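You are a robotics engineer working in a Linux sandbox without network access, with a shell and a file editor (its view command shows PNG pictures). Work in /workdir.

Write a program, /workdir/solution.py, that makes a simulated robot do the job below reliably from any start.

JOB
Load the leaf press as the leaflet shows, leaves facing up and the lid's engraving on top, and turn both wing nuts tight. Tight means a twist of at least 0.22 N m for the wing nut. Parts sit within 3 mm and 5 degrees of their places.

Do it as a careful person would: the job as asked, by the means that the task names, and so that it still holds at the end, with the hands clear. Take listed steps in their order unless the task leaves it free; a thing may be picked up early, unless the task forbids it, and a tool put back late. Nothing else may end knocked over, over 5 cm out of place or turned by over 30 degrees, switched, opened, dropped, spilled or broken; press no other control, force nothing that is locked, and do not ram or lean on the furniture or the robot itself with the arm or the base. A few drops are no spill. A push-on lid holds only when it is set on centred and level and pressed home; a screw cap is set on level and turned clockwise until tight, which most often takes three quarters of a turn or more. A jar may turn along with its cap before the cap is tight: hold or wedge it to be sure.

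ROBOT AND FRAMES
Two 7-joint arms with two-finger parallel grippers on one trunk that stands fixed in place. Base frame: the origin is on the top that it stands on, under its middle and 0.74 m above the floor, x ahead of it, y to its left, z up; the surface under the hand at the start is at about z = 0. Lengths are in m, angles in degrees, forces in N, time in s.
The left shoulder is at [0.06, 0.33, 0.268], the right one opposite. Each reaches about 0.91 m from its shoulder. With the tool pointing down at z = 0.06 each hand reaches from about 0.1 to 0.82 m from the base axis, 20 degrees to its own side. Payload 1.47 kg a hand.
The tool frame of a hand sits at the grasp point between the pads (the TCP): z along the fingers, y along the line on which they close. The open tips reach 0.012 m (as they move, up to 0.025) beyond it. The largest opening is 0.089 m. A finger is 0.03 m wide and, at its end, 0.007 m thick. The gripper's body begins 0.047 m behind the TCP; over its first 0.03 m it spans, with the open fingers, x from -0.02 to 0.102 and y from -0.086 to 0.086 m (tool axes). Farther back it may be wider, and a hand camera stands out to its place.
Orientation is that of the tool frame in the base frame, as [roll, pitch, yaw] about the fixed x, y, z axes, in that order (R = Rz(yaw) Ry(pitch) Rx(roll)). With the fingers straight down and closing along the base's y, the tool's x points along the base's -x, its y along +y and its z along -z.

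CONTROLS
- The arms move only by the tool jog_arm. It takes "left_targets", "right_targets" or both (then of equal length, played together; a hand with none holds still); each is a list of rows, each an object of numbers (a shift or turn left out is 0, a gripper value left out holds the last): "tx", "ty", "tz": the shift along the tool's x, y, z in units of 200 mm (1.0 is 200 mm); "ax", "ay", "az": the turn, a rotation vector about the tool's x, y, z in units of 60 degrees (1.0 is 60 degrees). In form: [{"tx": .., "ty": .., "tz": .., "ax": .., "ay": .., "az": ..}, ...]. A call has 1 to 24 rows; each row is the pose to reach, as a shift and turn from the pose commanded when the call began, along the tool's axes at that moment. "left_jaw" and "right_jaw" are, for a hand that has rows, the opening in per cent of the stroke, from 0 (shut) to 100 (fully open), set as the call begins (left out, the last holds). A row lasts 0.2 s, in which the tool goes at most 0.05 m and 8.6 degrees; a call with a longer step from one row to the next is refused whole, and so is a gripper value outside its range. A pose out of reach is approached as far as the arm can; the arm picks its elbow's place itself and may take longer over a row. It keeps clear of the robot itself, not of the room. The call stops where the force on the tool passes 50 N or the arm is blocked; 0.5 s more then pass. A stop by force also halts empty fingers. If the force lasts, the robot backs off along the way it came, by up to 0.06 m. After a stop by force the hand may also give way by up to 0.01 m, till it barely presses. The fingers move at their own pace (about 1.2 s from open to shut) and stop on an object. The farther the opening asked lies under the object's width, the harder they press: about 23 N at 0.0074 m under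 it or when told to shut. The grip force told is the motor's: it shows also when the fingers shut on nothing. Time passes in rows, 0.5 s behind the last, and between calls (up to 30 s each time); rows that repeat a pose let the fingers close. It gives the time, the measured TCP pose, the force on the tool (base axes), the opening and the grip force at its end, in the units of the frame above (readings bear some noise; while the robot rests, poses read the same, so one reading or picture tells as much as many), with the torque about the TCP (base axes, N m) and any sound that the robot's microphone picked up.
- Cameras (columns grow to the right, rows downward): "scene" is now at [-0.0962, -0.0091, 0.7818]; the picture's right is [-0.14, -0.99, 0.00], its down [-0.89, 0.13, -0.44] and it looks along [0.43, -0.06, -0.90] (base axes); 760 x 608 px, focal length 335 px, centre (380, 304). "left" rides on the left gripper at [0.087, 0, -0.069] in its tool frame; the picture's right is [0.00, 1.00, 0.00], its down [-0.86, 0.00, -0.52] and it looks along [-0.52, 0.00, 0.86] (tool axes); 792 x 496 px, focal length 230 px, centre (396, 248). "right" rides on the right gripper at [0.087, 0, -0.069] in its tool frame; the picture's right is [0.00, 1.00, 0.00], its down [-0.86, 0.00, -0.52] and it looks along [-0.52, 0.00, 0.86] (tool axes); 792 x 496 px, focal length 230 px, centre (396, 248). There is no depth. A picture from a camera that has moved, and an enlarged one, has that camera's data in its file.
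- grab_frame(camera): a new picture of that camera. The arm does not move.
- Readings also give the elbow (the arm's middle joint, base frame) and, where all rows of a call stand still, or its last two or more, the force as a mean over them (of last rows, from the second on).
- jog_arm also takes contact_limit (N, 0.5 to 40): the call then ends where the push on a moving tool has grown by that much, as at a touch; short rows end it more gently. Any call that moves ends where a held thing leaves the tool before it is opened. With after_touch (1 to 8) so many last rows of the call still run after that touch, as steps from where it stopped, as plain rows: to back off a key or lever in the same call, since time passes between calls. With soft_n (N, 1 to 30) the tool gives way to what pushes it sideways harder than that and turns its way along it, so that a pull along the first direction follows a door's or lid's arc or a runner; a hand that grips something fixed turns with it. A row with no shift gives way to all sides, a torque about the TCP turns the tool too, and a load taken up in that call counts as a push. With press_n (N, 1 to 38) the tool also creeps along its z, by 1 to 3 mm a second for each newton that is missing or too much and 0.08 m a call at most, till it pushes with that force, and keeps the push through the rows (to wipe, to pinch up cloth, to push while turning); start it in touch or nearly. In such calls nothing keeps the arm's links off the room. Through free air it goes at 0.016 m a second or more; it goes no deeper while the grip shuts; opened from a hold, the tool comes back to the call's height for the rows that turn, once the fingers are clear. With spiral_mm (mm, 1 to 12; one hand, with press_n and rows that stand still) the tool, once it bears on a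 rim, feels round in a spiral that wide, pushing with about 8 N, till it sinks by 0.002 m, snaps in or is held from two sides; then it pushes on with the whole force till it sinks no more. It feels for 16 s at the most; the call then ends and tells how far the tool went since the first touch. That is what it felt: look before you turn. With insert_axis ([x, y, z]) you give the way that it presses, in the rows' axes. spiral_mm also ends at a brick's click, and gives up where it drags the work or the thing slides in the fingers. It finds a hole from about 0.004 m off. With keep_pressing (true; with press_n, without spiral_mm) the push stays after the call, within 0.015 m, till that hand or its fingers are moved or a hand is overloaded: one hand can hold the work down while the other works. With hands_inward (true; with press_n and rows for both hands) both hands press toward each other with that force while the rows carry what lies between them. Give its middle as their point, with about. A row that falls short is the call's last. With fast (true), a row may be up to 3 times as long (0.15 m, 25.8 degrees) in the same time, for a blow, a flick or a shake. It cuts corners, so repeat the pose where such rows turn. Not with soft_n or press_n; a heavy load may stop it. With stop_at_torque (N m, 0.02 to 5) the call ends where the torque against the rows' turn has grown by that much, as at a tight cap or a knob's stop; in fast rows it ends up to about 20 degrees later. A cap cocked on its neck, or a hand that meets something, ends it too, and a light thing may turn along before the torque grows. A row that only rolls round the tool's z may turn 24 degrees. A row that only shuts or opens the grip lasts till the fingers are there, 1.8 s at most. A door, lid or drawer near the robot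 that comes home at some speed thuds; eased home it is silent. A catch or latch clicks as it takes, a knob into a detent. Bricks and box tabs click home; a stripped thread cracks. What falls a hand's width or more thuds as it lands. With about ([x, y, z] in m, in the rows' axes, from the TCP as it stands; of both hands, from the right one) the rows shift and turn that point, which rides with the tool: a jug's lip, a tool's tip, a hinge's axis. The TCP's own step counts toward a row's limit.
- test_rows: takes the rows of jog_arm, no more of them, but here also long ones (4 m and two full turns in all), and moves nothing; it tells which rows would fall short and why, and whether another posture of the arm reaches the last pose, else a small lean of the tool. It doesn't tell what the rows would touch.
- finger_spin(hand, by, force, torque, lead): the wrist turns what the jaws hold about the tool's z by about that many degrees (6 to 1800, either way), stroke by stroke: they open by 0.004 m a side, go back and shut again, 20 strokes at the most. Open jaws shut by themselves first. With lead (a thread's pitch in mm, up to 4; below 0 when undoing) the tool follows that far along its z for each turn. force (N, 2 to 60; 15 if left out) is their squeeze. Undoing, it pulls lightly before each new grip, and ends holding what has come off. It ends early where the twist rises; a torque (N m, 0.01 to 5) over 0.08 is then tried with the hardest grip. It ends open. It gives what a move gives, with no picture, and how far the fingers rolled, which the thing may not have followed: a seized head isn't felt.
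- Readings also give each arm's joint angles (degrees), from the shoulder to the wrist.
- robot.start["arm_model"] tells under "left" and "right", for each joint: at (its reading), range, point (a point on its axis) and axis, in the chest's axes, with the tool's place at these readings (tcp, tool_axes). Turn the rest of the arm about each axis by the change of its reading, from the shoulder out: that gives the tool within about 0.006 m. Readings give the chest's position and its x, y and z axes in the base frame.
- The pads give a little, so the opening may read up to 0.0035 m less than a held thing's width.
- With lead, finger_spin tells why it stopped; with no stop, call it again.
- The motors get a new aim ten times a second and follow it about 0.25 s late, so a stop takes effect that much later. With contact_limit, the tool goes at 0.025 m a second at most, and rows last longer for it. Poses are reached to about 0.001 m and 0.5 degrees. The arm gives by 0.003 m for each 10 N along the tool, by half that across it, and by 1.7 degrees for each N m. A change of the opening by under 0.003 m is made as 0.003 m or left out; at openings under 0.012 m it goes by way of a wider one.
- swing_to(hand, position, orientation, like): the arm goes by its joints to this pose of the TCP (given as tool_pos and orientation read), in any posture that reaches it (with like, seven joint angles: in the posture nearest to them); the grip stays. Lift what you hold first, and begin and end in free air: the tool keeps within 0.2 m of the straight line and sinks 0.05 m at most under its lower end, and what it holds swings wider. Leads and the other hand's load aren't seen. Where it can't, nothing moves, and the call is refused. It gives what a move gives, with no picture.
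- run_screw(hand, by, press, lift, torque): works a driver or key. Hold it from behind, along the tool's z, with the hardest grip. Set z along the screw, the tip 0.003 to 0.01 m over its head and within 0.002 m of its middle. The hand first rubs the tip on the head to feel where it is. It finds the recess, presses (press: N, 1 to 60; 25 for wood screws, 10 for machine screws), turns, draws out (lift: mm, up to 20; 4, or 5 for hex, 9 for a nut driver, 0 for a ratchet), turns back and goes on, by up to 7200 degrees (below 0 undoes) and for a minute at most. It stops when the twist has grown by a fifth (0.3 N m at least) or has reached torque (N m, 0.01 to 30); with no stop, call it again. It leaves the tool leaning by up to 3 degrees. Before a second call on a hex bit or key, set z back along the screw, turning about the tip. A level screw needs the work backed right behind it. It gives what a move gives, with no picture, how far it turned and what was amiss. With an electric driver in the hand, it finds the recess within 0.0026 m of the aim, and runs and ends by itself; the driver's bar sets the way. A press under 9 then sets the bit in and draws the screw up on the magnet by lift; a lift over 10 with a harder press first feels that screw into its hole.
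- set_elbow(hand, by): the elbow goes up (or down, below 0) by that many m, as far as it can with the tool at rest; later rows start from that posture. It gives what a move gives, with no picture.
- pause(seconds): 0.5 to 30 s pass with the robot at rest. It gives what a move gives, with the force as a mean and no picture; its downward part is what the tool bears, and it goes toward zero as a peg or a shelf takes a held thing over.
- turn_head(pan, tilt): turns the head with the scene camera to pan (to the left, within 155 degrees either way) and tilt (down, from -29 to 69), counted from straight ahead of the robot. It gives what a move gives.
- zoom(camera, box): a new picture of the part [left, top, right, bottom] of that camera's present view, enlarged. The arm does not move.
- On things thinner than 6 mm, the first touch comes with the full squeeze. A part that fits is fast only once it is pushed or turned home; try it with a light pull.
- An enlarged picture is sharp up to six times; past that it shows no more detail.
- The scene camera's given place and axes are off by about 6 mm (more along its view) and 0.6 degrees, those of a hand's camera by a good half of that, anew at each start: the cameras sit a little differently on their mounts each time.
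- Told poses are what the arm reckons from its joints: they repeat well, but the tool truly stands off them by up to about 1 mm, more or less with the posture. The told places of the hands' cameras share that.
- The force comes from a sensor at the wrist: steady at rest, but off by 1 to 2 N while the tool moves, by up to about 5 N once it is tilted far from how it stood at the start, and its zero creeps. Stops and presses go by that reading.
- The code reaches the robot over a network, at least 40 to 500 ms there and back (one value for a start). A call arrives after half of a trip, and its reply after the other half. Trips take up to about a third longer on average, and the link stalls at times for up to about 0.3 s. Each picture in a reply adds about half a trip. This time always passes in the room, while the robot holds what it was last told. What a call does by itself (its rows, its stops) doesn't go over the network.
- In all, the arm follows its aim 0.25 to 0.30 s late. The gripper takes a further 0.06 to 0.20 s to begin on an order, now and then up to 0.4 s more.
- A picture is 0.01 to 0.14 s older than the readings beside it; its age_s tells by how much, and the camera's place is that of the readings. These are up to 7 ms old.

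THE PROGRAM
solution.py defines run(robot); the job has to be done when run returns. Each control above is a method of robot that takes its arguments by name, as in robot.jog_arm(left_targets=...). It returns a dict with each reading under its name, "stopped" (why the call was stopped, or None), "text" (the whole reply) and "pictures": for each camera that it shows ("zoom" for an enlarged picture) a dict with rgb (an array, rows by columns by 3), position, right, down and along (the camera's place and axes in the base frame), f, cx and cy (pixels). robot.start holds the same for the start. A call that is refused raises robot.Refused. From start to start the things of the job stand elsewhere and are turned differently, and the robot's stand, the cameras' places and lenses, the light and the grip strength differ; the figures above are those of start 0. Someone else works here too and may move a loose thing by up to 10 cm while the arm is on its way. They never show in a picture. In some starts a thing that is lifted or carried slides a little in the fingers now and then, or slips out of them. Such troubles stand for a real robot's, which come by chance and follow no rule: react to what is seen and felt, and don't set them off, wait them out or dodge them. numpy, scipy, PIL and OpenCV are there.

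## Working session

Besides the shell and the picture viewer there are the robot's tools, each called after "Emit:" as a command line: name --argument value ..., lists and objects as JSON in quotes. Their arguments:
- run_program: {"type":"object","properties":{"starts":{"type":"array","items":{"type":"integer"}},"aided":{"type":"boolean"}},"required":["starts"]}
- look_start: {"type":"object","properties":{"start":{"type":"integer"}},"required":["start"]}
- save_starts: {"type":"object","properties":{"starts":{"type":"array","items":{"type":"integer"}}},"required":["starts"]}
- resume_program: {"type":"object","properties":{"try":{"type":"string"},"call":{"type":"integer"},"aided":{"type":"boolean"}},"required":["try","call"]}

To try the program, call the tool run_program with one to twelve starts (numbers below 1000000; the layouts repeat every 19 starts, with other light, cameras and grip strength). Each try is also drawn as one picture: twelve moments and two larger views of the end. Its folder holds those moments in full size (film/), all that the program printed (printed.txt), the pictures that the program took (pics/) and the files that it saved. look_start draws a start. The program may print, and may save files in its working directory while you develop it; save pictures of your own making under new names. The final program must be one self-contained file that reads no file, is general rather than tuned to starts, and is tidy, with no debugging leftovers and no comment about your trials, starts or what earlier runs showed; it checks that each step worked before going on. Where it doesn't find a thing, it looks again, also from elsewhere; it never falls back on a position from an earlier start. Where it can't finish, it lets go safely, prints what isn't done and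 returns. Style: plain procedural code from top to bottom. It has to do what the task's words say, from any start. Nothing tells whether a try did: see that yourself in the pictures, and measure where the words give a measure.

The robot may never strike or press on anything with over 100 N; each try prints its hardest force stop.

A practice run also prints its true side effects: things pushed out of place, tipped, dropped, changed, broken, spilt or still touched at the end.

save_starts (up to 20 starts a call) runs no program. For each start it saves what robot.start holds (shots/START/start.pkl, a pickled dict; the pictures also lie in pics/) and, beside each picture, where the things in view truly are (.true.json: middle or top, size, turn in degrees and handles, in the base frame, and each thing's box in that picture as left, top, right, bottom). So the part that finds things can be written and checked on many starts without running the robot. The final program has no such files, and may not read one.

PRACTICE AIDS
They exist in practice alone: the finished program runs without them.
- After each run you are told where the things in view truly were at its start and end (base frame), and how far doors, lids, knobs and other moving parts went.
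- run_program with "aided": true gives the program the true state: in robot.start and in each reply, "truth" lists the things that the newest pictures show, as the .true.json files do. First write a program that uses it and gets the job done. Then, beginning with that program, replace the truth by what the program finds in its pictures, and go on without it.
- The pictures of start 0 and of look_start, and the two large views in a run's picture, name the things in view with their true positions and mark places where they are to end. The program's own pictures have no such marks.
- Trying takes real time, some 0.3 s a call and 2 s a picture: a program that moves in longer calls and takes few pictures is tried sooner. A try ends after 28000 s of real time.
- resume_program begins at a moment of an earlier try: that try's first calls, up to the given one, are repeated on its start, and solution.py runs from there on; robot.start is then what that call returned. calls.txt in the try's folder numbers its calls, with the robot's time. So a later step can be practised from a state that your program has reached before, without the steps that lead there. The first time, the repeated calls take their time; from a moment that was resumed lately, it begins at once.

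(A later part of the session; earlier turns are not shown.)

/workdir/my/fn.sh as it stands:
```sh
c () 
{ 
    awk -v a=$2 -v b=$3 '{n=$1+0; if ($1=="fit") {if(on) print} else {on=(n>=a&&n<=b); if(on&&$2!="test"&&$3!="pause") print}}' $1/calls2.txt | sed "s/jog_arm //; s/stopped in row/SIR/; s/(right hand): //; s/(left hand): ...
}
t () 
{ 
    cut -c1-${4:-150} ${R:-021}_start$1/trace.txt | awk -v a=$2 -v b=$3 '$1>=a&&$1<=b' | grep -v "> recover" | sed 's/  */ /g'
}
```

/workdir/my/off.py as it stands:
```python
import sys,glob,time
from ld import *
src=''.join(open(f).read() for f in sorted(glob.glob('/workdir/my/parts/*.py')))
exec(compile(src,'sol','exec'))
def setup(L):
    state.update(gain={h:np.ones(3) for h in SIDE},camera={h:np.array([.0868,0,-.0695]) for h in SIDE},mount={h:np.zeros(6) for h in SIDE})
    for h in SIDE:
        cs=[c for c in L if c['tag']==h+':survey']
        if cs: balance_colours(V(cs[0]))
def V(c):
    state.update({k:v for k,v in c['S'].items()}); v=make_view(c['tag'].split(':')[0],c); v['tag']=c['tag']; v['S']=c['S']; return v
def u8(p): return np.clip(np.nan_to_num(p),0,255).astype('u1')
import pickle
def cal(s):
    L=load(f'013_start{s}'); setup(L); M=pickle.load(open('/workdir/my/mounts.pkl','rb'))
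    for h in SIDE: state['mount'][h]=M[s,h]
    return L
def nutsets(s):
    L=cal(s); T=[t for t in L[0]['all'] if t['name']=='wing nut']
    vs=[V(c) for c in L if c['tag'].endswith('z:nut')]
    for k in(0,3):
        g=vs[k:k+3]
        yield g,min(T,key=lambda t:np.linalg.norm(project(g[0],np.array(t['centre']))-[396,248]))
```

Emit:
run_program --starts '[76,77,79,80,82,83,86,87,88,90,92,93]' --aided true

```text
start 76: the program ran to its end; ended at 1577 s after 878 calls; force stops 0; side effects: none; picture: runs/043_start76/film.png
truly, at the start (base frame, m): press base middle [0.406, -0.109, 0.041], turned 90.0 degrees; felt pad middle [0.421, 0.1, 0.024], turned -89.0 degrees; red leaf blotter middle [0.327, -0.325, 0.024], turned -89.0 degrees; yellow leaf blotter middle [0.225, 0.098, 0.024], turned -89.0 degrees; green leaf blotter middle [0.425, -0.324, 0.024], turned -89.0 degrees; felt pad middle [0.229, -0.326, 0.024], turned -89.0 degrees; press lid middle [0.323, 0.099, 0.027], turned -89.0 degrees; steel washer middle [0.23, -0.088, 0.02], turned -89.0 degrees; steel washer middle [0.231, -0.14, 0.02], turned -89.0 degrees; wing nut middle [0.345, -0.118, 0.016], turned -36.0 degrees; wing nut middle [0.128, -0.04, 0.007], turned 6.0 degrees; leaf press leaflet middle [0.618, -0.121, 0.133], turned -91.0 degrees; teal project board middle [0.325, -0.113, 0.011], turned -89.0 degrees; letter n block middle [0.4, 0.268, 0.021], turned -84.0 degrees; letter y block middle [0.325, 0.268, 0.021], turned -84.0 degrees; letter o block middle [0.4, 0.33, 0.021], turned -95.0 degrees
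truly, at the end (base frame, m): press base middle [0.364, -0.119, 0.041], turned 64.0 degrees; felt pad middle [0.364, -0.12, 0.048], turned -116.0 degrees; red leaf blotter middle [0.364, -0.119, 0.032], turned -116.0 degrees; yellow leaf blotter middle [0.365, -0.12, 0.037], turned -116.0 degrees; green leaf blotter middle [0.365, -0.12, 0.042], turned -116.0 degrees; felt pad middle [0.364, -0.12, 0.027], turned -116.0 degrees; press lid middle [0.364, -0.12, 0.057], turned -116.0 degrees; steel washer middle [0.333, -0.182, 0.065], turned -86.0 degrees; steel washer middle [0.395, -0.057, 0.065], turned -109.0 degrees; wing nut middle [0.334, -0.182, 0.076], turned -24.0 degrees; wing nut middle [0.395, -0.056, 0.076], turned -7.0 degrees; laundry tub middle [0.282, -0.87, 0.043], turned -90.0 degrees; iron chase middle [0.335, 0.46, 0.023], turned -90.0 degrees; green leaf block middle [0.325, 0.33, 0.021], turned -84.0 degrees; locking bar middle [0.207, 0.46, 0.023], turned 0.0 degrees; thumb nut middle [0.25, 0.33, 0.017], turned 90.0 degrees
The leaf press is loaded and both wing nuts are tight.

start 77: the program ran to its end; ended at 1487 s after 932 calls; force stops 0; side effects: none; picture: runs/043_start77/film.png
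truly, at the start (base frame, m): press base middle [0.322, -0.189, 0.041], turned -89.0 degrees; felt pad middle [0.408, 0.024, 0.024], turned -89.0 degrees; red leaf blotter middle [0.314, -0.401, 0.024], turned -89.0 degrees; yellow leaf blotter middle [0.212, 0.022, 0.024], turned -89.0 degrees; green leaf blotter middle [0.412, -0.4, 0.024], turned -89.0 degrees; felt pad middle [0.216, -0.402, 0.024], turned -89.0 degrees; press lid middle [0.31, 0.023, 0.027], turned -89.0 degrees; steel washer middle [0.216, -0.164, 0.02], turned -89.0 degrees; steel washer middle [0.217, -0.216, 0.02], turned -89.0 degrees; wing nut middle [0.395, -0.165, 0.016], turned 127.0 degrees; wing nut middle [0.181, -0.278, 0.016], turned -25.0 degrees; teal project board middle [0.312, -0.189, 0.011], turned -89.0 degrees; leaf press leaflet middle [0.589, -0.23, 0.133], turned -88.0 degrees; letter n block middle [0.4, 0.168, 0.021], turned -84.0 degrees; letter y block middle [0.325, 0.168, 0.021], turned -84.0 degrees; letter h block middle [0.25, 0.168, 0.021], turned -95.0 degrees
truly, at the end (base frame, m): press base middle [0.327, -0.189, 0.041], turned -101.0 degrees; felt pad middle [0.327, -0.188, 0.048], turned -101.0 degrees; red leaf blotter middle [0.328, -0.189, 0.032], turned 79.0 degrees; yellow leaf blotter middle [0.328, -0.189, 0.037], turned -101.0 degrees; green leaf blotter middle [0.327, -0.189, 0.042], turned 79.0 degrees; felt pad middle [0.327, -0.19, 0.027], turned 79.0 degrees; press lid middle [0.327, -0.189, 0.057], turned -101.0 degrees; steel washer middle [0.341, -0.121, 0.065], turned -72.0 degrees; letter a block middle [0.325, 0.49, 0.021], turned -90.0 degrees; iron chase middle [0.335, 0.36, 0.023], turned -90.0 degrees; thumb nut middle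 [0.25, 0.49, 0.017], turned 90.0 degrees; locking bar middle [0.207, 0.36, 0.023], turned 0.0 degrees; laundry tub middle [0.282, -0.97, 0.043], turned -90.0 degrees; blue project board middle [0.325, 0.36, 0.005], turned -90.0 degrees; letter k block middle [0.4, 0.49, 0.021], turned -95.0 degrees; green leaf block middle [0.325, 0.23, 0.021], turned -84.0 degrees
Trying again: the left arm was stopped: stopped in row 5 (left hand): the held thing left the tool; the commanded pose is now the measured one.
Trying again: the left arm was stopped: stopped in row 7 (left hand): the held thing left the tool; the commanded pose is now the measured one.
The leaf press is loaded and both wing nuts are tight.

start 79: the program ran to its end; ended at 1671 s after 938 calls; force stops 0; side effects: none; picture: runs/043_start79/film.png
truly, at the start (base frame, m): press base middle [0.392, -0.175, 0.041], turned 168.0 degrees; felt pad middle [0.399, -0.013, 0.024], turned -88.0 degrees; red leaf blotter middle [0.314, -0.44, 0.024], turned -88.0 degrees; yellow leaf blotter middle [0.203, -0.02, 0.024], turned -88.0 degrees; green leaf blotter middle [0.412, -0.437, 0.024], turned -88.0 degrees; felt pad middle [0.216, -0.443, 0.024], turned -88.0 degrees; press lid middle [0.301, -0.017, 0.027], turned -88.0 degrees; steel washer middle [0.212, -0.205, 0.02], turned -88.0 degrees; steel washer middle [0.213, -0.257, 0.02], turned -88.0 degrees; wing nut middle [0.244, -0.162, 0.016], turned -142.0 degrees; wing nut middle [0.134, -0.031, 0.007], turned -32.0 degrees; leaf press leaflet middle [0.604, -0.19, 0.133], turned -91.0 degrees; letter n block middle [0.4, 0.168, 0.021], turned -84.0 degrees; letter y block middle [0.325, 0.168, 0.021], turned -84.0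 degrees; teal project board middle [0.308, -0.228, 0.011], turned -88.0 degrees; letter h block middle [0.25, 0.168, 0.021], turned -95.0 degrees
truly, at the end (base frame, m): press base middle [0.351, -0.23, 0.041], turned 69.0 degrees; felt pad middle [0.352, -0.23, 0.048], turned -111.0 degrees; red leaf blotter middle [0.352, -0.23, 0.032], turned 69.0 degrees; yellow leaf blotter middle [0.351, -0.23, 0.037], turned -111.0 degrees; green leaf blotter middle [0.352, -0.23, 0.042], turned 69.0 degrees; felt pad middle [0.351, -0.23, 0.027], turned 69.0 degrees; press lid middle [0.352, -0.23, 0.057], turned -111.0 degrees; steel washer middle [0.326, -0.295, 0.065], turned -112.0 degrees; steel washer middle [0.376, -0.165, 0.065], turned -32.0 degrees; wing nut middle [0.326, -0.295, 0.076], turned -28.0 degrees; wing nut middle [0.376, -0.165, 0.076], turned -14.0 degrees; letter a block middle [0.325, 0.49, 0.021], turned -90.0 degrees; iron chase middle [0.335, 0.36, 0.023], turned -90.0 degrees; thumb nut middle [0.25, 0.49, 0.017], turned 90.0 degrees; locking bar middle [0.207, 0.36, 0.023], turned 0.0 degrees; laundry tub middle [0.282, -0.97, 0.043], turned -90.0 degrees
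Trying again: the right arm was stopped: stopped in row 10 (right hand): the held thing left the tool; the commanded pose is now the measured one.
Trying again: the left arm was stopped: stopped in row 3 (left hand): the held thing left the tool; the commanded pose is now the measured one.
Trying again: the right hand met something on its way down.
The leaf press is loaded and both wing nuts are tight.

start 80: the program ran to its end; ended at 1283 s after 778 calls; force stops 0; side effects: none; picture: runs/043_start80/film.png
truly, at the start (base frame, m): press base middle [0.409, -0.11, 0.041], turned -173.0 degrees; felt pad middle [0.444, 0.122, 0.024], turned -90.0 degrees; red leaf blotter middle [0.344, -0.301, 0.024], turned -90.0 degrees; yellow leaf blotter middle [0.248, 0.123, 0.024], turned -90.0 degrees; green leaf blotter middle [0.442, -0.302, 0.024], turned -90.0 degrees; felt pad middle [0.246, -0.301, 0.024], turned -90.0 degrees; press lid middle [0.346, 0.123, 0.027], turned -90.0 degrees; steel washer middle [0.25, -0.063, 0.02], turned -90.0 degrees; steel washer middle [0.25, -0.115, 0.02], turned -90.0 degrees; wing nut middle [0.383, -0.002, 0.016], turned -31.0 degrees; wing nut middle [0.134, -0.095, 0.007], turned -85.0 degrees; leaf press leaflet middle [0.614, -0.075, 0.133], turned -90.0 degrees; teal project board middle [0.345, -0.089, 0.011], turned -90.0 degrees; letter n block middle [0.4, 0.268, 0.021], turned -84.0 degrees
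truly, at the end (base frame, m): press base middle [0.366, -0.09, 0.041], turned -101.0 degrees; felt pad middle [0.366, -0.09, 0.048], turned -102.0 degrees; red leaf blotter middle [0.366, -0.09, 0.032], turned -102.0 degrees; yellow leaf blotter middle [0.366, -0.09, 0.037], turned -102.0 degrees; green leaf blotter middle [0.366, -0.09, 0.042], turned -102.0 degrees; felt pad middle [0.365, -0.09, 0.027], turned -102.0 degrees; press lid middle [0.366, -0.09, 0.057], turned -102.0 degrees; steel washer middle [0.379, -0.022, 0.065], turned -94.0 degrees; wing nut middle [0.352, -0.158, 0.076], turned -22.0 degrees; laundry tub middle [0.282, -0.87, 0.043], turned -90.0 degrees; iron chase middle [0.335, 0.46, 0.023], turned -90.0 degrees; green leaf block middle [0.325, 0.33, 0.021], turned -84.0 degrees; locking bar middle [0.207, 0.46, 0.023], turned 0.0 degrees; thumb nut middle [0.25, 0.33, 0.017], turned 90.0 degrees; blue project board middle [0.325, 0.46, 0.005], turned -90.0 degrees; letter o block middle [0.4, 0.33, 0.021], turned -95.0 degrees
The leaf press is loaded and both wing nuts are tight.

start 82: the program ran to its end; ended at 1600 s after 1058 calls; force stops 0; side effects: none; picture: runs/043_start82/film.png
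truly, at the start (base frame, m): press base middle [0.374, -0.071, 0.041], turned 28.0 degrees; felt pad middle [0.423, 0.137, 0.024], turned -90.0 degrees; red leaf blotter middle [0.325, -0.287, 0.024], turned -90.0 degrees; yellow leaf blotter middle [0.227, 0.137, 0.024], turned -90.0 degrees; green leaf blotter middle [0.423, -0.287, 0.024], turned -90.0 degrees; felt pad middle [0.227, -0.287, 0.024], turned -90.0 degrees; press lid middle [0.325, 0.137, 0.027], turned -90.0 degrees; steel washer middle [0.23, -0.049, 0.02], turned -90.0 degrees; steel washer middle [0.23, -0.101, 0.02], turned -90.0 degrees; wing nut middle [0.139, 0.055, 0.007], turned 40.0 degrees; wing nut middle [0.153, -0.031, 0.007], turned 9.0 degrees; leaf press leaflet middle [0.606, -0.123, 0.133], turned -91.0 degrees; teal project board middle [0.325, -0.075, 0.011], turned -90.0 degrees; letter n block middle [0.4, 0.268, 0.021], turned -84.0 degrees; letter y block middle [0.325, 0.268, 0.021], turned -84.0 degrees; letter o block middle [0.4, 0.33, 0.021], turned -95.0 degrees
truly, at the end (base frame, m): press base middle [0.349, -0.073, 0.041], turned 82.0 degrees; felt pad middle [0.349, -0.073, 0.048], turned -98.0 degrees; red leaf blotter middle [0.349, -0.073, 0.032], turned -98.0 degrees; yellow leaf blotter middle [0.349, -0.073, 0.037], turned -98.0 degrees; green leaf blotter middle [0.349, -0.073, 0.042], turned -98.0 degrees; felt pad middle [0.349, -0.073, 0.027], turned -98.0 degrees; press lid middle [0.349, -0.073, 0.057], turned -98.0 degrees; steel washer middle [0.359, -0.004, 0.065], turned -91.0 degrees; wing nut middle [0.359, -0.003, 0.076], turned -6.0 degrees; wing nut middle [0.338, -0.142, 0.076], turned -20.0 degrees; laundry tub middle [0.282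, -0.87, 0.043], turned -90.0 degrees; iron chase middle [0.335, 0.46, 0.023], turned -90.0 degrees; green leaf block middle [0.325, 0.33, 0.021], turned -84.0 degrees; locking bar middle [0.207, 0.46, 0.023], turned 0.0 degrees; thumb nut middle [0.25, 0.33, 0.017], turned 90.0 degrees; blue project board middle [0.325, 0.46, 0.005], turned -90.0 degrees
Trying again: the press isn't where it was.
Trying again: the press isn't where it was.
Trying again: the left arm was stopped: stopped in row 5 (left hand): the held thing left the tool; the commanded pose is now the measured one.
Trying again: the nut isn't where it was.
The leaf press is loaded and both wing nuts are tight.

start 83: the program ran to its end; ended at 1333 s after 817 calls; force stops 0; side effects: none; picture: runs/043_start83/film.png
truly, at the start (base frame, m): press base middle [0.408, -0.125, 0.041], turned 164.0 degrees; felt pad middle [0.423, 0.137, 0.024], turned -90.0 degrees; red leaf blotter middle [0.325, -0.287, 0.024], turned -90.0 degrees; yellow leaf blotter middle [0.227, 0.137, 0.024], turned -90.0 degrees; green leaf blotter middle [0.423, -0.287, 0.024], turned -90.0 degrees; felt pad middle [0.227, -0.287, 0.024], turned -90.0 degrees; press lid middle [0.325, 0.137, 0.027], turned -90.0 degrees; steel washer middle [0.23, -0.049, 0.02], turned -90.0 degrees; steel washer middle [0.23, -0.101, 0.02], turned -90.0 degrees; wing nut middle [0.135, -0.036, 0.007], turned -167.0 degrees; wing nut middle [0.16, 0.125, 0.007], turned -78.0 degrees; teal project board middle [0.325, -0.075, 0.011], turned -90.0 degrees; letter n block middle [0.4, 0.268, 0.021], turned -84.0 degrees; letter y block middle [0.325, 0.268, 0.021], turned -84.0 degrees; leaf press leaflet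 middle [0.617, -0.113, 0.133], turned -89.0 degrees; letter h block middle [0.25, 0.268, 0.021], turned -95.0 degrees
truly, at the end (base frame, m): press base middle [0.344, -0.076, 0.041], turned 76.0 degrees; felt pad middle [0.343, -0.076, 0.048], turned -104.0 degrees; red leaf blotter middle [0.344, -0.075, 0.032], turned -104.0 degrees; yellow leaf blotter middle [0.344, -0.076, 0.037], turned -104.0 degrees; green leaf blotter middle [0.344, -0.075, 0.042], turned -104.0 degrees; felt pad middle [0.345, -0.076, 0.027], turned -104.0 degrees; press lid middle [0.343, -0.076, 0.057], turned -104.0 degrees; steel washer middle [0.361, -0.009, 0.065], turned -97.0 degrees; wing nut middle [0.327, -0.144, 0.076], turned -20.0 degrees; wing nut middle [0.361, -0.008, 0.076], turned -8.0 degrees; laundry tub middle [0.282, -0.87, 0.043], turned -90.0 degrees; iron chase middle [0.335, 0.46, 0.023], turned -90.0 degrees; green leaf block middle [0.325, 0.33, 0.021], turned -84.0 degrees; locking bar middle [0.207, 0.46, 0.023], turned 0.0 degrees; thumb nut middle [0.25, 0.33, 0.017], turned 90.0 degrees; blue project board middle [0.325, 0.46, 0.005], turned -90.0 degrees
The leaf press is loaded and both wing nuts are tight.

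start 86: the program ran to its end; ended at 1695 s after 858 calls; force stops 0; side effects: none; picture: runs/043_start86/film.png
truly, at the start (base frame, m): press base middle [0.391, -0.126, 0.041], turned 156.0 degrees; felt pad middle [0.438, 0.125, 0.024], turned -92.0 degrees; red leaf blotter middle [0.323, -0.295, 0.024], turned -92.0 degrees; yellow leaf blotter middle [0.243, 0.133, 0.024], turned -92.0 degrees; green leaf blotter middle [0.421, -0.299, 0.024], turned -92.0 degrees; felt pad middle [0.225, -0.291, 0.024], turned -92.0 degrees; press lid middle [0.34, 0.129, 0.027], turned -92.0 degrees; steel washer middle [0.238, -0.053, 0.02], turned -92.0 degrees; steel washer middle [0.236, -0.105, 0.02], turned -92.0 degrees; wing nut middle [0.412, -0.004, 0.016], turned -61.0 degrees; wing nut middle [0.297, 0.002, 0.016], turned 46.0 degrees; teal project board middle [0.332, -0.083, 0.011], turned -92.0 degrees; leaf press leaflet middle [0.618, -0.12, 0.133], turned -90.0 degrees; letter n block middle [0.4, 0.268, 0.021], turned -84.0 degrees; letter y block middle [0.325, 0.268, 0.021], turned -84.0 degrees; letter h block middle [0.25, 0.268, 0.021], turned -95.0 degrees
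truly, at the end (base frame, m): press base middle [0.34, -0.082, 0.041], turned 71.0 degrees; felt pad middle [0.341, -0.082, 0.048], turned -109.0 degrees; red leaf blotter middle [0.341, -0.082, 0.032], turned -109.0 degrees; yellow leaf blotter middle [0.341, -0.082, 0.037], turned -109.0 degrees; green leaf blotter middle [0.341, -0.081, 0.042], turned -109.0 degrees; felt pad middle [0.341, -0.082, 0.027], turned -109.0 degrees; press lid middle [0.341, -0.083, 0.057], turned -109.0 degrees; steel washer middle [0.363, -0.016, 0.065], turned -96.0 degrees; wing nut middle [0.318, -0.148, 0.076], turned -29.0 degrees; wing nut middle [0.363, -0.016, 0.076], turned -9.0 degrees; laundry tub middle [0.282, -0.87, 0.043], turned -90.0 degrees; iron chase middle [0.335, 0.46, 0.023], turned -90.0 degrees; green leaf block middle [0.325, 0.33, 0.021], turned -84.0 degrees; locking bar middle [0.207, 0.46, 0.023], turned 0.0 degrees; thumb nut middle [0.25, 0.33, 0.017], turned 90.0 degrees; blue project board middle [0.325, 0.46, 0.005], turned -90.0 degrees
The leaf press is loaded and both wing nuts are tight.

start 87: the program ran to its end; ended at 1468 s after 951 calls; force stops 0; side effects: none; picture: runs/043_start87/film.png
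truly, at the start (base frame, m): press base middle [0.354, -0.076, 0.041], turned 75.0 degrees; felt pad middle [0.415, 0.122, 0.024], turned -89.0 degrees; red leaf blotter middle [0.326, -0.304, 0.024], turned -89.0 degrees; yellow leaf blotter middle [0.219, 0.118, 0.024], turned -89.0 degrees; green leaf blotter middle [0.424, -0.301, 0.024], turned -89.0 degrees; felt pad middle [0.228, -0.306, 0.024], turned -89.0 degrees; press lid middle [0.317, 0.12, 0.027], turned -89.0 degrees; steel washer middle [0.226, -0.068, 0.02], turned -89.0 degrees; steel washer middle [0.227, -0.12, 0.02], turned -89.0 degrees; wing nut middle [0.132, -0.001, 0.007], turned 121.0 degrees; wing nut middle [0.45, -0.02, 0.016], turned 95.0 degrees; leaf press leaflet middle [0.591, -0.044, 0.133], turned -90.0 degrees; teal project board middle [0.321, -0.092, 0.011], turned -89.0 degrees; letter n block middle [0.4, 0.268, 0.021], turned -84.0 degrees; letter y block middle [0.325, 0.268, 0.021], turned -84.0 degrees; letter o block middle [0.4, 0.33, 0.021], turned -95.0 degrees
truly, at the end (base frame, m): press base middle [0.354, -0.09, 0.041], turned 60.0 degrees; felt pad middle [0.355, -0.09, 0.048], turned -121.0 degrees; red leaf blotter middle [0.354, -0.09, 0.032], turned -120.0 degrees; yellow leaf blotter middle [0.354, -0.09, 0.037], turned -120.0 degrees; green leaf blotter middle [0.355, -0.089, 0.042], turned -121.0 degrees; felt pad middle [0.354, -0.09, 0.027], turned -120.0 degrees; press lid middle [0.354, -0.09, 0.057], turned -121.0 degrees; steel washer middle [0.32, -0.15, 0.065], turned -114.0 degrees; steel washer middle [0.39, -0.029, 0.065], turned -114.0 degrees; wing nut middle [0.39, -0.029, 0.076], turned -8.0 degrees; wing nut middle [0.319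, -0.15, 0.076], turned -30.0 degrees; laundry tub middle [0.282, -0.87, 0.043], turned -90.0 degrees; iron chase middle [0.335, 0.46, 0.023], turned -90.0 degrees; green leaf block middle [0.325, 0.33, 0.021], turned -84.0 degrees; locking bar middle [0.207, 0.46, 0.023], turned 0.0 degrees; thumb nut middle [0.25, 0.33, 0.017], turned 90.0 degrees
Trying again: the left arm was stopped: stopped in row 5 (left hand): the held thing left the tool; the commanded pose is now the measured one.
Trying again: the left arm was stopped: stopped in row 4 (left hand): the held thing left the tool; the commanded pose is now the measured one.
The leaf press is loaded and both wing nuts are tight.

start 88: the program ran to its end; ended at 1449 s after 785 calls; force stops 0; side effects: none; picture: runs/043_start88/film.png
truly, at the start (base frame, m): press base middle [0.404, -0.135, 0.041], turned -22.0 degrees; felt pad middle [0.433, 0.115, 0.024], turned -90.0 degrees; red leaf blotter middle [0.333, -0.309, 0.024], turned -90.0 degrees; yellow leaf blotter middle [0.237, 0.116, 0.024], turned -90.0 degrees; green leaf blotter middle [0.431, -0.309, 0.024], turned -90.0 degrees; felt pad middle [0.235, -0.308, 0.024], turned -90.0 degrees; press lid middle [0.335, 0.115, 0.027], turned -90.0 degrees; steel washer middle [0.239, -0.07, 0.02], turned -90.0 degrees; steel washer middle [0.239, -0.122, 0.02], turned -90.0 degrees; wing nut middle [0.148, -0.063, 0.007], turned 174.0 degrees; wing nut middle [0.139, -0.16, 0.007], turned -35.0 degrees; leaf press leaflet middle [0.614, -0.12, 0.133], turned -90.0 degrees; teal project board middle [0.334, -0.097, 0.011], turned -90.0 degrees; letter n block middle [0.4, 0.268, 0.021], turned -84.0 degrees; letter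 y block middle [0.325, 0.268, 0.021], turned -84.0 degrees
truly, at the end (base frame, m): press base middle [0.375, -0.103, 0.041], turned -103.0 degrees; felt pad middle [0.375, -0.104, 0.048], turned -103.0 degrees; red leaf blotter middle [0.376, -0.103, 0.032], turned -103.0 degrees; yellow leaf blotter middle [0.375, -0.104, 0.037], turned -103.0 degrees; green leaf blotter middle [0.374, -0.103, 0.042], turned -103.0 degrees; felt pad middle [0.375, -0.104, 0.027], turned -103.0 degrees; press lid middle [0.375, -0.104, 0.057], turned -103.0 degrees; steel washer middle [0.359, -0.172, 0.065], turned -73.0 degrees; steel washer middle [0.391, -0.036, 0.065], turned -98.0 degrees; wing nut middle [0.359, -0.171, 0.076], turned -17.0 degrees; wing nut middle [0.391, -0.035, 0.076], turned -5.0 degrees; laundry tub middle [0.282, -0.87, 0.043], turned -90.0 degrees; iron chase middle [0.335, 0.46, 0.023], turned -90.0 degrees; green leaf block middle [0.325, 0.33, 0.021], turned -84.0 degrees; locking bar middle [0.207, 0.46, 0.023], turned 0.0 degrees; thumb nut middle [0.25, 0.33, 0.017], turned 90.0 degrees
The leaf press is loaded and both wing nuts are tight.

start 90: the program ran to its end; ended at 1643 s after 1031 calls; force stops 0; side effects: none; picture: runs/043_start90/film.png
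truly, at the start (base frame, m): press base middle [0.339, -0.107, 0.041], turned -90.0 degrees; felt pad middle [0.425, 0.106, 0.024], turned -90.0 degrees; red leaf blotter middle [0.33, -0.319, 0.024], turned -90.0 degrees; yellow leaf blotter middle [0.229, 0.104, 0.024], turned -90.0 degrees; green leaf blotter middle [0.428, -0.318, 0.024], turned -90.0 degrees; felt pad middle [0.232, -0.32, 0.024], turned -90.0 degrees; press lid middle [0.327, 0.105, 0.027], turned -90.0 degrees; steel washer middle [0.234, -0.082, 0.02], turned -90.0 degrees; steel washer middle [0.234, -0.134, 0.02], turned -90.0 degrees; wing nut middle [0.465, -0.164, 0.016], turned 49.0 degrees; wing nut middle [0.171, -0.306, 0.008], turned -69.0 degrees; leaf press leaflet middle [0.614, -0.075, 0.133], turned -90.0 degrees; teal project board middle [0.329, -0.107, 0.011], turned -90.0 degrees; letter n block middle [0.4, 0.268, 0.021], turned -84.0 degrees; letter y block middle [0.325, 0.268, 0.021], turned -84.0 degrees; letter h block middle [0.25, 0.268, 0.021], turned -95.0 degrees
truly, at the end (base frame, m): press base middle [0.35, -0.108, 0.041], turned -100.0 degrees; felt pad middle [0.35, -0.109, 0.048], turned -100.0 degrees; red leaf blotter middle [0.351, -0.108, 0.032], turned -100.0 degrees; yellow leaf blotter middle [0.35, -0.108, 0.037], turned -100.0 degrees; green leaf blotter middle [0.351, -0.108, 0.042], turned -100.0 degrees; felt pad middle [0.35, -0.108, 0.027], turned -100.0 degrees; press lid middle [0.35, -0.108, 0.057], turned -100.0 degrees; steel washer middle [0.339, -0.177, 0.065], turned -70.0 degrees; steel washer middle [0.362, -0.04, 0.065], turned -94.0 degrees; wing nut middle [0.338, -0.177, 0.076], turned -21.0 degrees; wing nut middle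 [0.362, -0.039, 0.076], turned -7.0 degrees; laundry tub middle [0.282, -0.87, 0.043], turned -90.0 degrees; iron chase middle [0.335, 0.46, 0.023], turned -90.0 degrees; green leaf block middle [0.325, 0.33, 0.021], turned -84.0 degrees; locking bar middle [0.207, 0.46, 0.023], turned 0.0 degrees; thumb nut middle [0.25, 0.33, 0.017], turned 90.0 degrees
Trying again: the nut isn't where it was.
Trying again: the left arm was stopped: stopped in row 2 (left hand): the held thing left the tool; the commanded pose is now the measured one.
The leaf press is loaded and both wing nuts are tight.

start 92: the program ran to its end; ended at 1476 s after 965 calls; force stops 0; side effects: none; picture: runs/043_start92/film.png
truly, at the start (base frame, m): press base middle [0.121, -0.133, 0.032], turned 85.0 degrees; felt pad middle [0.423, 0.137, 0.024], turned -90.0 degrees; red leaf blotter middle [0.325, -0.287, 0.024], turned -90.0 degrees; yellow leaf blotter middle [0.227, 0.137, 0.024], turned -90.0 degrees; green leaf blotter middle [0.423, -0.287, 0.024], turned -90.0 degrees; felt pad middle [0.227, -0.287, 0.024], turned -90.0 degrees; press lid middle [0.325, 0.137, 0.027], turned -90.0 degrees; steel washer middle [0.23, -0.049, 0.02], turned -90.0 degrees; steel washer middle [0.23, -0.101, 0.02], turned -90.0 degrees; wing nut middle [0.491, -0.195, 0.006], turned 70.0 degrees; wing nut middle [0.392, -0.108, 0.016], turned 24.0 degrees; leaf press leaflet middle [0.614, -0.075, 0.133], turned -90.0 degrees; teal project board middle [0.325, -0.075, 0.011], turned -90.0 degrees; letter n block middle [0.4, 0.268, 0.021], turned -84.0 degrees; letter y block middle [0.325, 0.268, 0.021], turned -84.0 degrees
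truly, at the end (base frame, m): press base middle [0.33, -0.076, 0.041], turned 88.0 degrees; felt pad middle [0.331, -0.076, 0.048], turned -92.0 degrees; red leaf blotter middle [0.33, -0.075, 0.032], turned 88.0 degrees; yellow leaf blotter middle [0.33, -0.075, 0.037], turned -92.0 degrees; green leaf blotter middle [0.33, -0.076, 0.042], turned -92.0 degrees; felt pad middle [0.33, -0.075, 0.027], turned -92.0 degrees; press lid middle [0.331, -0.076, 0.057], turned -92.0 degrees; steel washer middle [0.327, -0.145, 0.064], turned -64.0 degrees; steel washer middle [0.333, -0.006, 0.065], turned -86.0 degrees; wing nut middle [0.491, -0.195, 0.006], turned 70.0 degrees; wing nut middle [0.327, -0.146, 0.076], turned -15.0 degrees; laundry tub middle [0.282, -0.87, 0.043], turned -90.0 degrees; iron chase middle [0.335, 0.46, 0.023], turned -90.0 degrees; green leaf block middle [0.325, 0.33, 0.021], turned -84.0 degrees; locking bar middle [0.207, 0.46, 0.023], turned 0.0 degrees; thumb nut middle [0.25, 0.33, 0.017], turned 90.0 degrees
Trying again: the nut isn't where it was.
Trying again: the fingers missed the nut.
Trying again: neither hand can get at a wing nut.
Trying again: neither hand can get at a wing nut.
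Trying again: neither hand can get at a wing nut.
Trying again: neither hand can get at a wing nut.
Trying again: neither hand can get at a wing nut.
Stopped: neither hand can get at a wing nut. Not done: screw on the left wing nut.

start 93: the program ran to its end; ended at 1554 s after 824 calls; force stops 0; side effects: none; picture: runs/043_start93/film.png
truly, at the start (base frame, m): press base middle [0.4, -0.261, 0.041], turned -45.0 degrees; felt pad middle [0.443, -0.07, 0.024], turned -89.0 degrees; red leaf blotter middle [0.349, -0.495, 0.024], turned -89.0 degrees; yellow leaf blotter middle [0.247, -0.072, 0.024], turned -89.0 degrees; green leaf blotter middle [0.447, -0.494, 0.024], turned -89.0 degrees; felt pad middle [0.251, -0.496, 0.024], turned -89.0 degrees; press lid middle [0.345, -0.071, 0.027], turned -89.0 degrees; steel washer middle [0.252, -0.258, 0.02], turned -89.0 degrees; steel washer middle [0.252, -0.31, 0.02], turned -89.0 degrees; wing nut middle [0.144, -0.451, 0.007], turned 143.0 degrees; wing nut middle [0.143, -0.515, 0.007], turned -31.0 degrees; letter n block middle [0.4, 0.068, 0.021], turned -84.0 degrees; letter o block middle [0.4, 0.13, 0.021], turned -95.0 degrees; letter y block middle [0.325, 0.068, 0.021], turned -84.0 degrees; green leaf block middle [0.325, 0.13, 0.021], turned -84.0 degrees; letter h block middle [0.25, 0.068, 0.021], turned -95.0 degrees
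truly, at the end (base frame, m): press base middle [0.393, -0.286, 0.041], turned -111.0 degrees; felt pad middle [0.394, -0.286, 0.048], turned -111.0 degrees; red leaf blotter middle [0.394, -0.285, 0.032], turned 69.0 degrees; yellow leaf blotter middle [0.394, -0.286, 0.037], turned -111.0 degrees; green leaf blotter middle [0.393, -0.286, 0.042], turned 69.0 degrees; felt pad middle [0.394, -0.286, 0.027], turned 69.0 degrees; press lid middle [0.394, -0.286, 0.057], turned -111.0 degrees; steel washer middle [0.368, -0.35, 0.065], turned 137.0 degrees; steel washer middle [0.418, -0.221, 0.065], turned -85.0 degrees; wing nut middle [0.368, -0.351, 0.076], turned 40.0 degrees; wing nut middle [0.419, -0.221, 0.076], turned -12.0 degrees; letter a block middle [0.325, 0.39, 0.021], turned -90.0 degrees; thumb nut middle [0.25, 0.39, 0.017], turned 90.0 degrees; letter k block middle [0.4, 0.39, 0.021], turned -95.0 degrees; iron chase middle [0.335, 0.26, 0.023], turned -90.0 degrees; locking bar middle [0.207, 0.26, 0.023], turned 0.0 degrees
The leaf press is loaded and both wing nuts are tight.
```

```bash
cd /workdir/runs; . ../my/fn.sh; R=043; t 92 640 970 160 | grep -v "find_bolt\|examine l base\|> load_nut\|> fetch_nut" | head -70
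```

```text
 651 947.3 = fit_nut score 70 nut [315.3 -82.3 72.5] yaw -136.2 lean 0.0 | err [-0.7 -0.3] yaw -0.2 tilt 0 z [0.063, 0.082]
 651 947.3 = examine l nut [315.3 -82.3 72.5] yaw -136.2 lean 0.0 | err [-0.7 -0.3] yaw -0.2 tilt 0 z [0.063, 0.082]
 651 947.3 > pick_upright left nut
 659 964.7 = pick_upright True
 659 964.7 > start_nut left 0
 676 992.7 > run_down left 0
 751 1146.2 STOP stopped in row 9 (left hand): the torque grew by the amount asked; the commanded pose is now the measured one
 751 1146.2 > tighten left
 755 1150.4 = tighten True
 757 1153.1 = run_down {0: np.float64(2204.6017453471513)}
 774 1168.5 = fit_nut score 6 nut [ 329.5 -245.7 19.5] yaw 40.7 lean 55.1 | err [ 2.5 -99.7] yaw 55.7 tilt 0 z [0.066, 0.085]
 774 1168.5 !! examine the nut isn't where it was
 782 1182.4 > take_nut_on_bolt left 1
 786 1186.7 = find_wings None
 796 1197.8 = sightings nut [491, -190, 12]:128.97
 808 1211.4 = fit_nut score 140 nut [ 525.5 -179.1 6.8] yaw -90.1 lean 116.4 | err [34.5 15.9] yaw 19.9 tilt 117 z [-0.005, 0.016]
 808 1211.4 = examine ? nut [ 525.5 -179.1 6.8] yaw -90.1 lean 116.4 | err [34.5 15.9] yaw 19.9 tilt 117 z [-0.005, 0.016]
 822 1235.1 = fit_nut score 86 nut [ 521. -189.5 8.7] yaw -89.9 lean 122.2 | err [30. 5.5] yaw 20.1 tilt 117 z [-0.005, 0.016]
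 822 1235.1 = examine l nut [ 521. -189.5 8.7] yaw -89.9 lean 122.2 | err [30. 5.5] yaw 20.1 tilt 117 z [-0.005, 0.016]
 822 1235.1 > move_nut nut
 833 1262.8 !! pick the fingers missed the nut
 858 1300.1 = fit_nut score 132 nut [ 523.5 -199.5 5.3] yaw 92.8 lean 117.0 | err [32.5 -4.5] yaw 22.8 tilt 117 z [-0.005, 0.016]
 858 1300.1 = examine r nut [ 523.5 -199.5 5.3] yaw 92.8 lean 117.0 | err [32.5 -4.5] yaw 22.8 tilt 117 z [-0.005, 0.016]
 858 1300.1 > move_nut nut
 858 1300.1 !! move_nut neither hand can get at a wing nut
 879 1333.8 = fit_nut score 131 nut [ 523.6 -198.6 5.3] yaw 92.8 lean 117.0 | err [32.6 -3.6] yaw 22.8 tilt 117 z [-0.005, 0.016]
 879 1333.8 = examine r nut [ 523.6 -198.6 5.3] yaw 92.8 lean 117.0 | err [32.6 -3.6] yaw 22.8 tilt 117 z [-0.005, 0.016]
 879 1333.8 > move_nut nut
 879 1333.8 !! move_nut neither hand can get at a wing nut
 900 1367.9 = fit_nut score 130 nut [ 526.2 -201.9 5.3] yaw -92.0 lean 117.0 | err [35.2 -6.9] yaw 18.0 tilt 117 z [-0.005, 0.016]
 900 1367.9 = examine r nut [ 526.2 -201.9 5.3] yaw -92.0 lean 117.0 | err [35.2 -6.9] yaw 18.0 tilt 117 z [-0.005, 0.016]
 900 1367.9 > move_nut nut
 900 1367.9 !! move_nut neither hand can get at a wing nut
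 921 1401.4 = fit_nut score 127 nut [ 525.9 -203.2 5.3] yaw -90.3 lean 117.0 | err [34.9 -8.2] yaw 19.7 tilt 117 z [-0.005, 0.016]
 921 1401.4 = examine r nut [ 525.9 -203.2 5.3] yaw -90.3 lean 117.0 | err [34.9 -8.2] yaw 19.7 tilt 117 z [-0.005, 0.016]
 921 1401.4 > move_nut nut
 921 1401.4 !! move_nut neither hand can get at a wing nut
 942 1434.6 = fit_nut score 127 nut [ 523.4 -198.6 5.3] yaw 88.5 lean 117.0 | err [32.4 -3.6] yaw 18.5 tilt 117 z [-0.005, 0.016]
 942 1434.6 = examine r nut [ 523.4 -198.6 5.3] yaw 88.5 lean 117.0 | err [32.4 -3.6] yaw 18.5 tilt 117 z [-0.005, 0.016]
 942 1434.6 > move_nut nut
 942 1434.6 !! move_nut neither hand can get at a wing nut
 963 1468.0 = fit_nut score 130 nut [ 526.3 -185.8 5.3] yaw -92.8 lean 117.0 | err [35.3 9.2] yaw 17.2 tilt 117 z [-0.005, 0.016]
 963 1468.0 = examine r nut [ 526.3 -185.8 5.3] yaw -92.8 lean 117.0 | err [35.3 9.2] yaw 17.2 tilt 117 z [-0.005, 0.016]
 963 1468.0 > move_nut nut
 963 1468.0 !! move_nut neither hand can get at a wing nut
 965 1475.8 END real 2491 cpu 52
```

```bash
cd /workdir/runs; . ../my/fn.sh; R=043; for s in 77 79 82 87 90; do echo "== $s"; grep -n -B3 '!!' 043_start$s/trace.txt | cut -d- -f2- | cut -c1-150 | sed 's/  */ /g' | grep -v "> recover"; done
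```

```text
== 77
 175 277.7 = examine l base [ 321.7 -188.6 24. ] yaw 90.5 lean 0.0 | err [-0.3 0.4] yaw -0.5 tilt 0 z [0.009, 0.073]
 182 295.3 = pick l yellow [ 0. -0. 16.3] yaw -269 lean 0 o 0.0541 g 6.2
 183 296.8 STOP stopped in row 5 (left hand): the held thing left the tool; the commanded pose is now the measured one
47: 183 296.8 !! load_layer the left arm was stopped: stopped in row 5 (left hand): the held thing left the tool; the commanded pose is now the mea
-
 755 1190.6 = pick_upright True
 755 1190.6 > start_nut left 1
 758 1194.0 STOP stopped in row 7 (left hand): the held thing left the tool; the commanded pose is now the measured one
176: 758 1194.0 !! start_nut the left arm was stopped: stopped in row 7 (left hand): the held thing left the tool; the commanded pose is now the m
-
 770 1211.7 > fetch_nut left
 780 1222.8 = sightings nut [296, -146, 12]:172.02 [311, -156, 71]:127.74 [137, -429, 12]:105.65 [138, -475, 12]:104.80 [100, -478, 12]:104.35
 793 1237.8 = fit_nut score 11 nut [ 292.3 -145.8 21.2] yaw 25.6 lean 134.7 | err [-21.7 11.2] yaw 25.6 tilt 0 z [0.063, 0.082]
186: 793 1237.8 !! examine the nut isn't where it was
== 79
 124 207.7 = examine ? felt [ 216.1 -443.2 27. ] yaw 91.8 lean 0.0 | err [ 0.1 -0.2] yaw -0.2 tilt 0 z [0.021, 0.027]
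 133 228.4 = pick r felt [-0.2 -0. 16.9] yaw -268 lean 0 o 0.05 g 2.9
 135 232.7 STOP stopped in row 10 (right hand): the held thing left the tool; the commanded pose is now the measured one
34: 135 232.7 !! load_layer the right arm was stopped: stopped in row 10 (right hand): the held thing left the tool; the commanded pose is now the 
-
 431 726.2 = find_bolt [-0.24 -0.48]
 432 727.8 SOUND ['heard: thud']
 432 727.8 STOP stopped in row 3 (left hand): the held thing left the tool; the commanded pose is now the measured one
117: 432 727.8 !! load_washer the left arm was stopped: stopped in row 3 (left hand): the held thing left the tool; the commanded pose is now the m
-
 699 1204.6 > stand_up nut
 699 1204.6 = stand_up False
 699 1204.6 > move_nut nut
166: 705 1224.3 !! pick the right hand met something on its way down
== 82
 245 358.2 = pick l yellow [-19.6 -0. 15.4] yaw -270 lean 0 o 0.054 g 18.2
 249 363.6 = measure_held_plate [-19.71 0.13 16.49] [-0.2 1.75 0. ]
 249 363.6 = find_bolt None
65: 249 363.6 !! load_layer the press isn't where it was
-
 279 406.2 = pick l yellow [-20. 0. 15.4] yaw -270 lean 0 o 0.054 g 17.7
 283 411.6 = measure_held_plate [-20.24 0.13 14.91] [ 1.26 0.23 -0.14]
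 283 411.6 = find_bolt None
75: 283 411.6 !! load_layer the press isn't where it was
-
 419 606.8 = examine l base [345.6 -71.3 24. ] yaw 90.4 lean 0.0 | err [0.6 0.7] yaw 0.4 tilt 0 z [0.009, 0.073]
 426 620.2 = pick l felt [ 0.3 0. 16.4] yaw -270 lean 0 o 0.05 g 3.0
 427 621.5 STOP stopped in row 5 (left hand): the held thing left the tool; the commanded pose is now the measured one
112: 427 621.5 !! load_layer the left arm was stopped: stopped in row 5 (left hand): the held thing left the tool; the commanded pose is now the me
-
 798 1174.9 = examine l base [352.3 -72.6 24. ] yaw 85.4 lean 0.0 | err [0.3 0.4] yaw 0.4 tilt 0 z [0.009, 0.073]
 798 1174.9 > fetch_nut left
 811 1190.9 = fit_nut score -2 nut [217.6 172. 19.2] yaw 29.7 lean 53.1 | err [ 78.6 117. ] yaw -10.3 tilt 90 z [0.0, 0.014]
191: 811 1190.9 !! examine the nut isn't where it was
-
 822 1206.8 > fetch_nut left
 832 1217.7 = sightings nut [374, -452, 12]:146.21 [141, 56, 12]:114.45 [168, -328, 12]:113.54 [348, -417, 12]:102.45 [457, -431, 12]:101.80
 844 1230.9 = fit_nut score 6 nut [ 376.5 -455.2 10. ] yaw -128.1 lean 56.9 | err [ 30.5 -312.2] yaw 68.9 tilt 0 z [0.066, 0.085]
201: 844 1230.9 !! examine the nut isn't where it was
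== 87
 136 196.9 = examine l base [343.1 -90.1 24. ] yaw 91.4 lean 0.0 | err [ 0.1 -0.1] yaw -0.6 tilt 0 z [0.009, 0.073]
 143 210.7 = pick l felt [ 0.2 0. 16. ] yaw -269 lean 0 o 0.0502 g 2.4
 144 212.4 STOP stopped in row 5 (left hand): the held thing left the tool; the commanded pose is now the measured one
37: 144 212.4 !! load_layer the left arm was stopped: stopped in row 5 (left hand): the held thing left the tool; the commanded pose is now the mea
-
 442 631.6 = examine l washer [225.9 -68. 22. ] yaw 0.0 lean 0.0 | err [-0.1 -0. ] yaw 89.0 tilt 0 z [0.018, 0.022]
 449 643.3 = pick l washer [ 0. 0. 20.4] yaw -269 lean 0 o 0.022 g 27.6
 451 644.5 STOP stopped in row 4 (left hand): the held thing left the tool; the commanded pose is now the measured one
123: 451 644.5 !! load_washer the left arm was stopped: stopped in row 4 (left hand): the held thing left the tool; the commanded pose is now the m
== 90
 634 1008.4 = examine l base [ 348.2 -109.3 24. ] yaw 82.0 lean 0.0 | err [ 0.2 -0.3] yaw 0.0 tilt 0 z [0.009, 0.073]
 634 1008.4 > fetch_nut left
 646 1026.1 = fit_nut score 49 nut [ 168.8 -304.2 5.3] yaw -61.9 lean 117.0 | err [-0.2 0.8] yaw 3.1 tilt 132 z [-0.004, 0.019]
149: 646 1026.1 !! examine the nut isn't where it was
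-
 657 1043.8 > fetch_nut left
 667 1055.3 = sightings nut [174, -303, 12]:124.58
 681 1080.5 = fit_nut score 49 nut [ 168.8 -304.3 5.3] yaw -61.3 lean 117.0 | err [-0.2 0.7] yaw 3.7 tilt 132 z [-0.004, 0.019]
159: 681 1080.5 !! examine the nut isn't where it was
 689 1086.7 = sightings nut [175, -302, 12]:150.54
 701 1105.7 = fit_nut score 47 nut [ 168.7 -304.3 5.3] yaw -60.9 lean 117.0 | err [-0.3 0.7] yaw 4.1 tilt 132 z [-0.004, 0.019]
162: 701 1105.7 !! examine the nut isn't where it was
-
 746 1184.7 = pick l nut [11.8 -0. 19.5] yaw -168 lean 24 o 0.0348 g 25.6
 747 1184.7 = low_carry 0.134
 748 1186.2 STOP stopped in row 2 (left hand): the held thing left the tool; the commanded pose is now the measured one
172: 748 1186.2 !! move_nut the left arm was stopped: stopped in row 2 (left hand): the held thing left the tool; the commanded pose is now the 
```

```bash
cd /workdir/my; cat off2.py | head -40; cat t8.py; grep -n "nut" ../runs/043_start92/trace.txt | head -12 | cut -c1-170
```

```text
from off import *
def VV(c):
    h=c['tag'].split(':')[0]
    state.setdefault('gain',{}); state.setdefault('mount',{}); state.setdefault('camera',{})
    state['gain'][h]=c['gain']; state['mount'][h]=c['mount']; state['camera'][h]=c['camera']; state['table_warmth']=c['tw']
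    return V(c)
def at_call(L,n): return [c for c in L if c['call']==n][0]
from off2 import *
ims=[]
for a in sys.argv[1:]:
    r,n=a.split(':'); L=load(r); c=[c for c in L if c['call']<=int(n)][-1]; ims.append(c['rgb'])
mont(ims,2,sc=0.8)
16:  66  110.3   = sightings nut [227, -48, 12]:264.15 [227, -101, 12]:260.81 [391, -107, 12]:255.33 [348, -267, 12]:145.96 [298, -267, 12]:145.30
17:  78  124.9   = fit_nut score 170 nut [ 392.4 -108.2   15.6] yaw 24.6 lean 90.0 | err [ 0.4 -0.2] yaw 0.6 tilt 90 z [0.009, 0.023]
18:  78  124.9   = examine ? nut [ 392.4 -108.2   15.6] yaw 24.6 lean 90.0 | err [ 0.4 -0.2] yaw 0.6 tilt 90 z [0.009, 0.023]
19:  90  139.3   = fit_nut score 64 nut [ 301.7 -262.6   26. ] yaw -176.5 lean 89.0 | err [ -90.3 -154.6] yaw -20.5 tilt 90 z [0.009, 0.023]
20:  90  139.3   = examine ? nut [ 301.7 -262.6   26. ] yaw -176.5 lean 89.0 | err [ -90.3 -154.6] yaw -20.5 tilt 90 z [0.009, 0.023]
132: 534  779.8 > load_nut 0
136: 540  783.6   > fetch_nut left
137: 552  795.3     = fit_nut score 163 nut [ 390.3 -109.3   15.6] yaw 24.0 lean 94.3 | err [-0.7 -0.3] yaw -0.0 tilt 90 z [0.004, 0.027]
138: 552  795.3     = examine l nut [ 390.3 -109.3   15.6] yaw 24.0 lean 94.3 | err [-0.7 -0.3] yaw -0.0 tilt 90 z [0.004, 0.027]
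139: 552  795.3     > tip_over left nut
141: 571  820.3     = fit_nut score 155 nut [ 392.9 -111.2   14.3] yaw 23.9 lean 117.0 | err [-1.1 -0.2] yaw -0.1 tilt 117 z [0.004, 0.025]
142: 571  820.3     = examine l nut [ 392.9 -111.2   14.3] yaw 23.9 lean 117.0 | err [-1.1 -0.2] yaw -0.1 tilt 117 z [0.004, 0.025]
```

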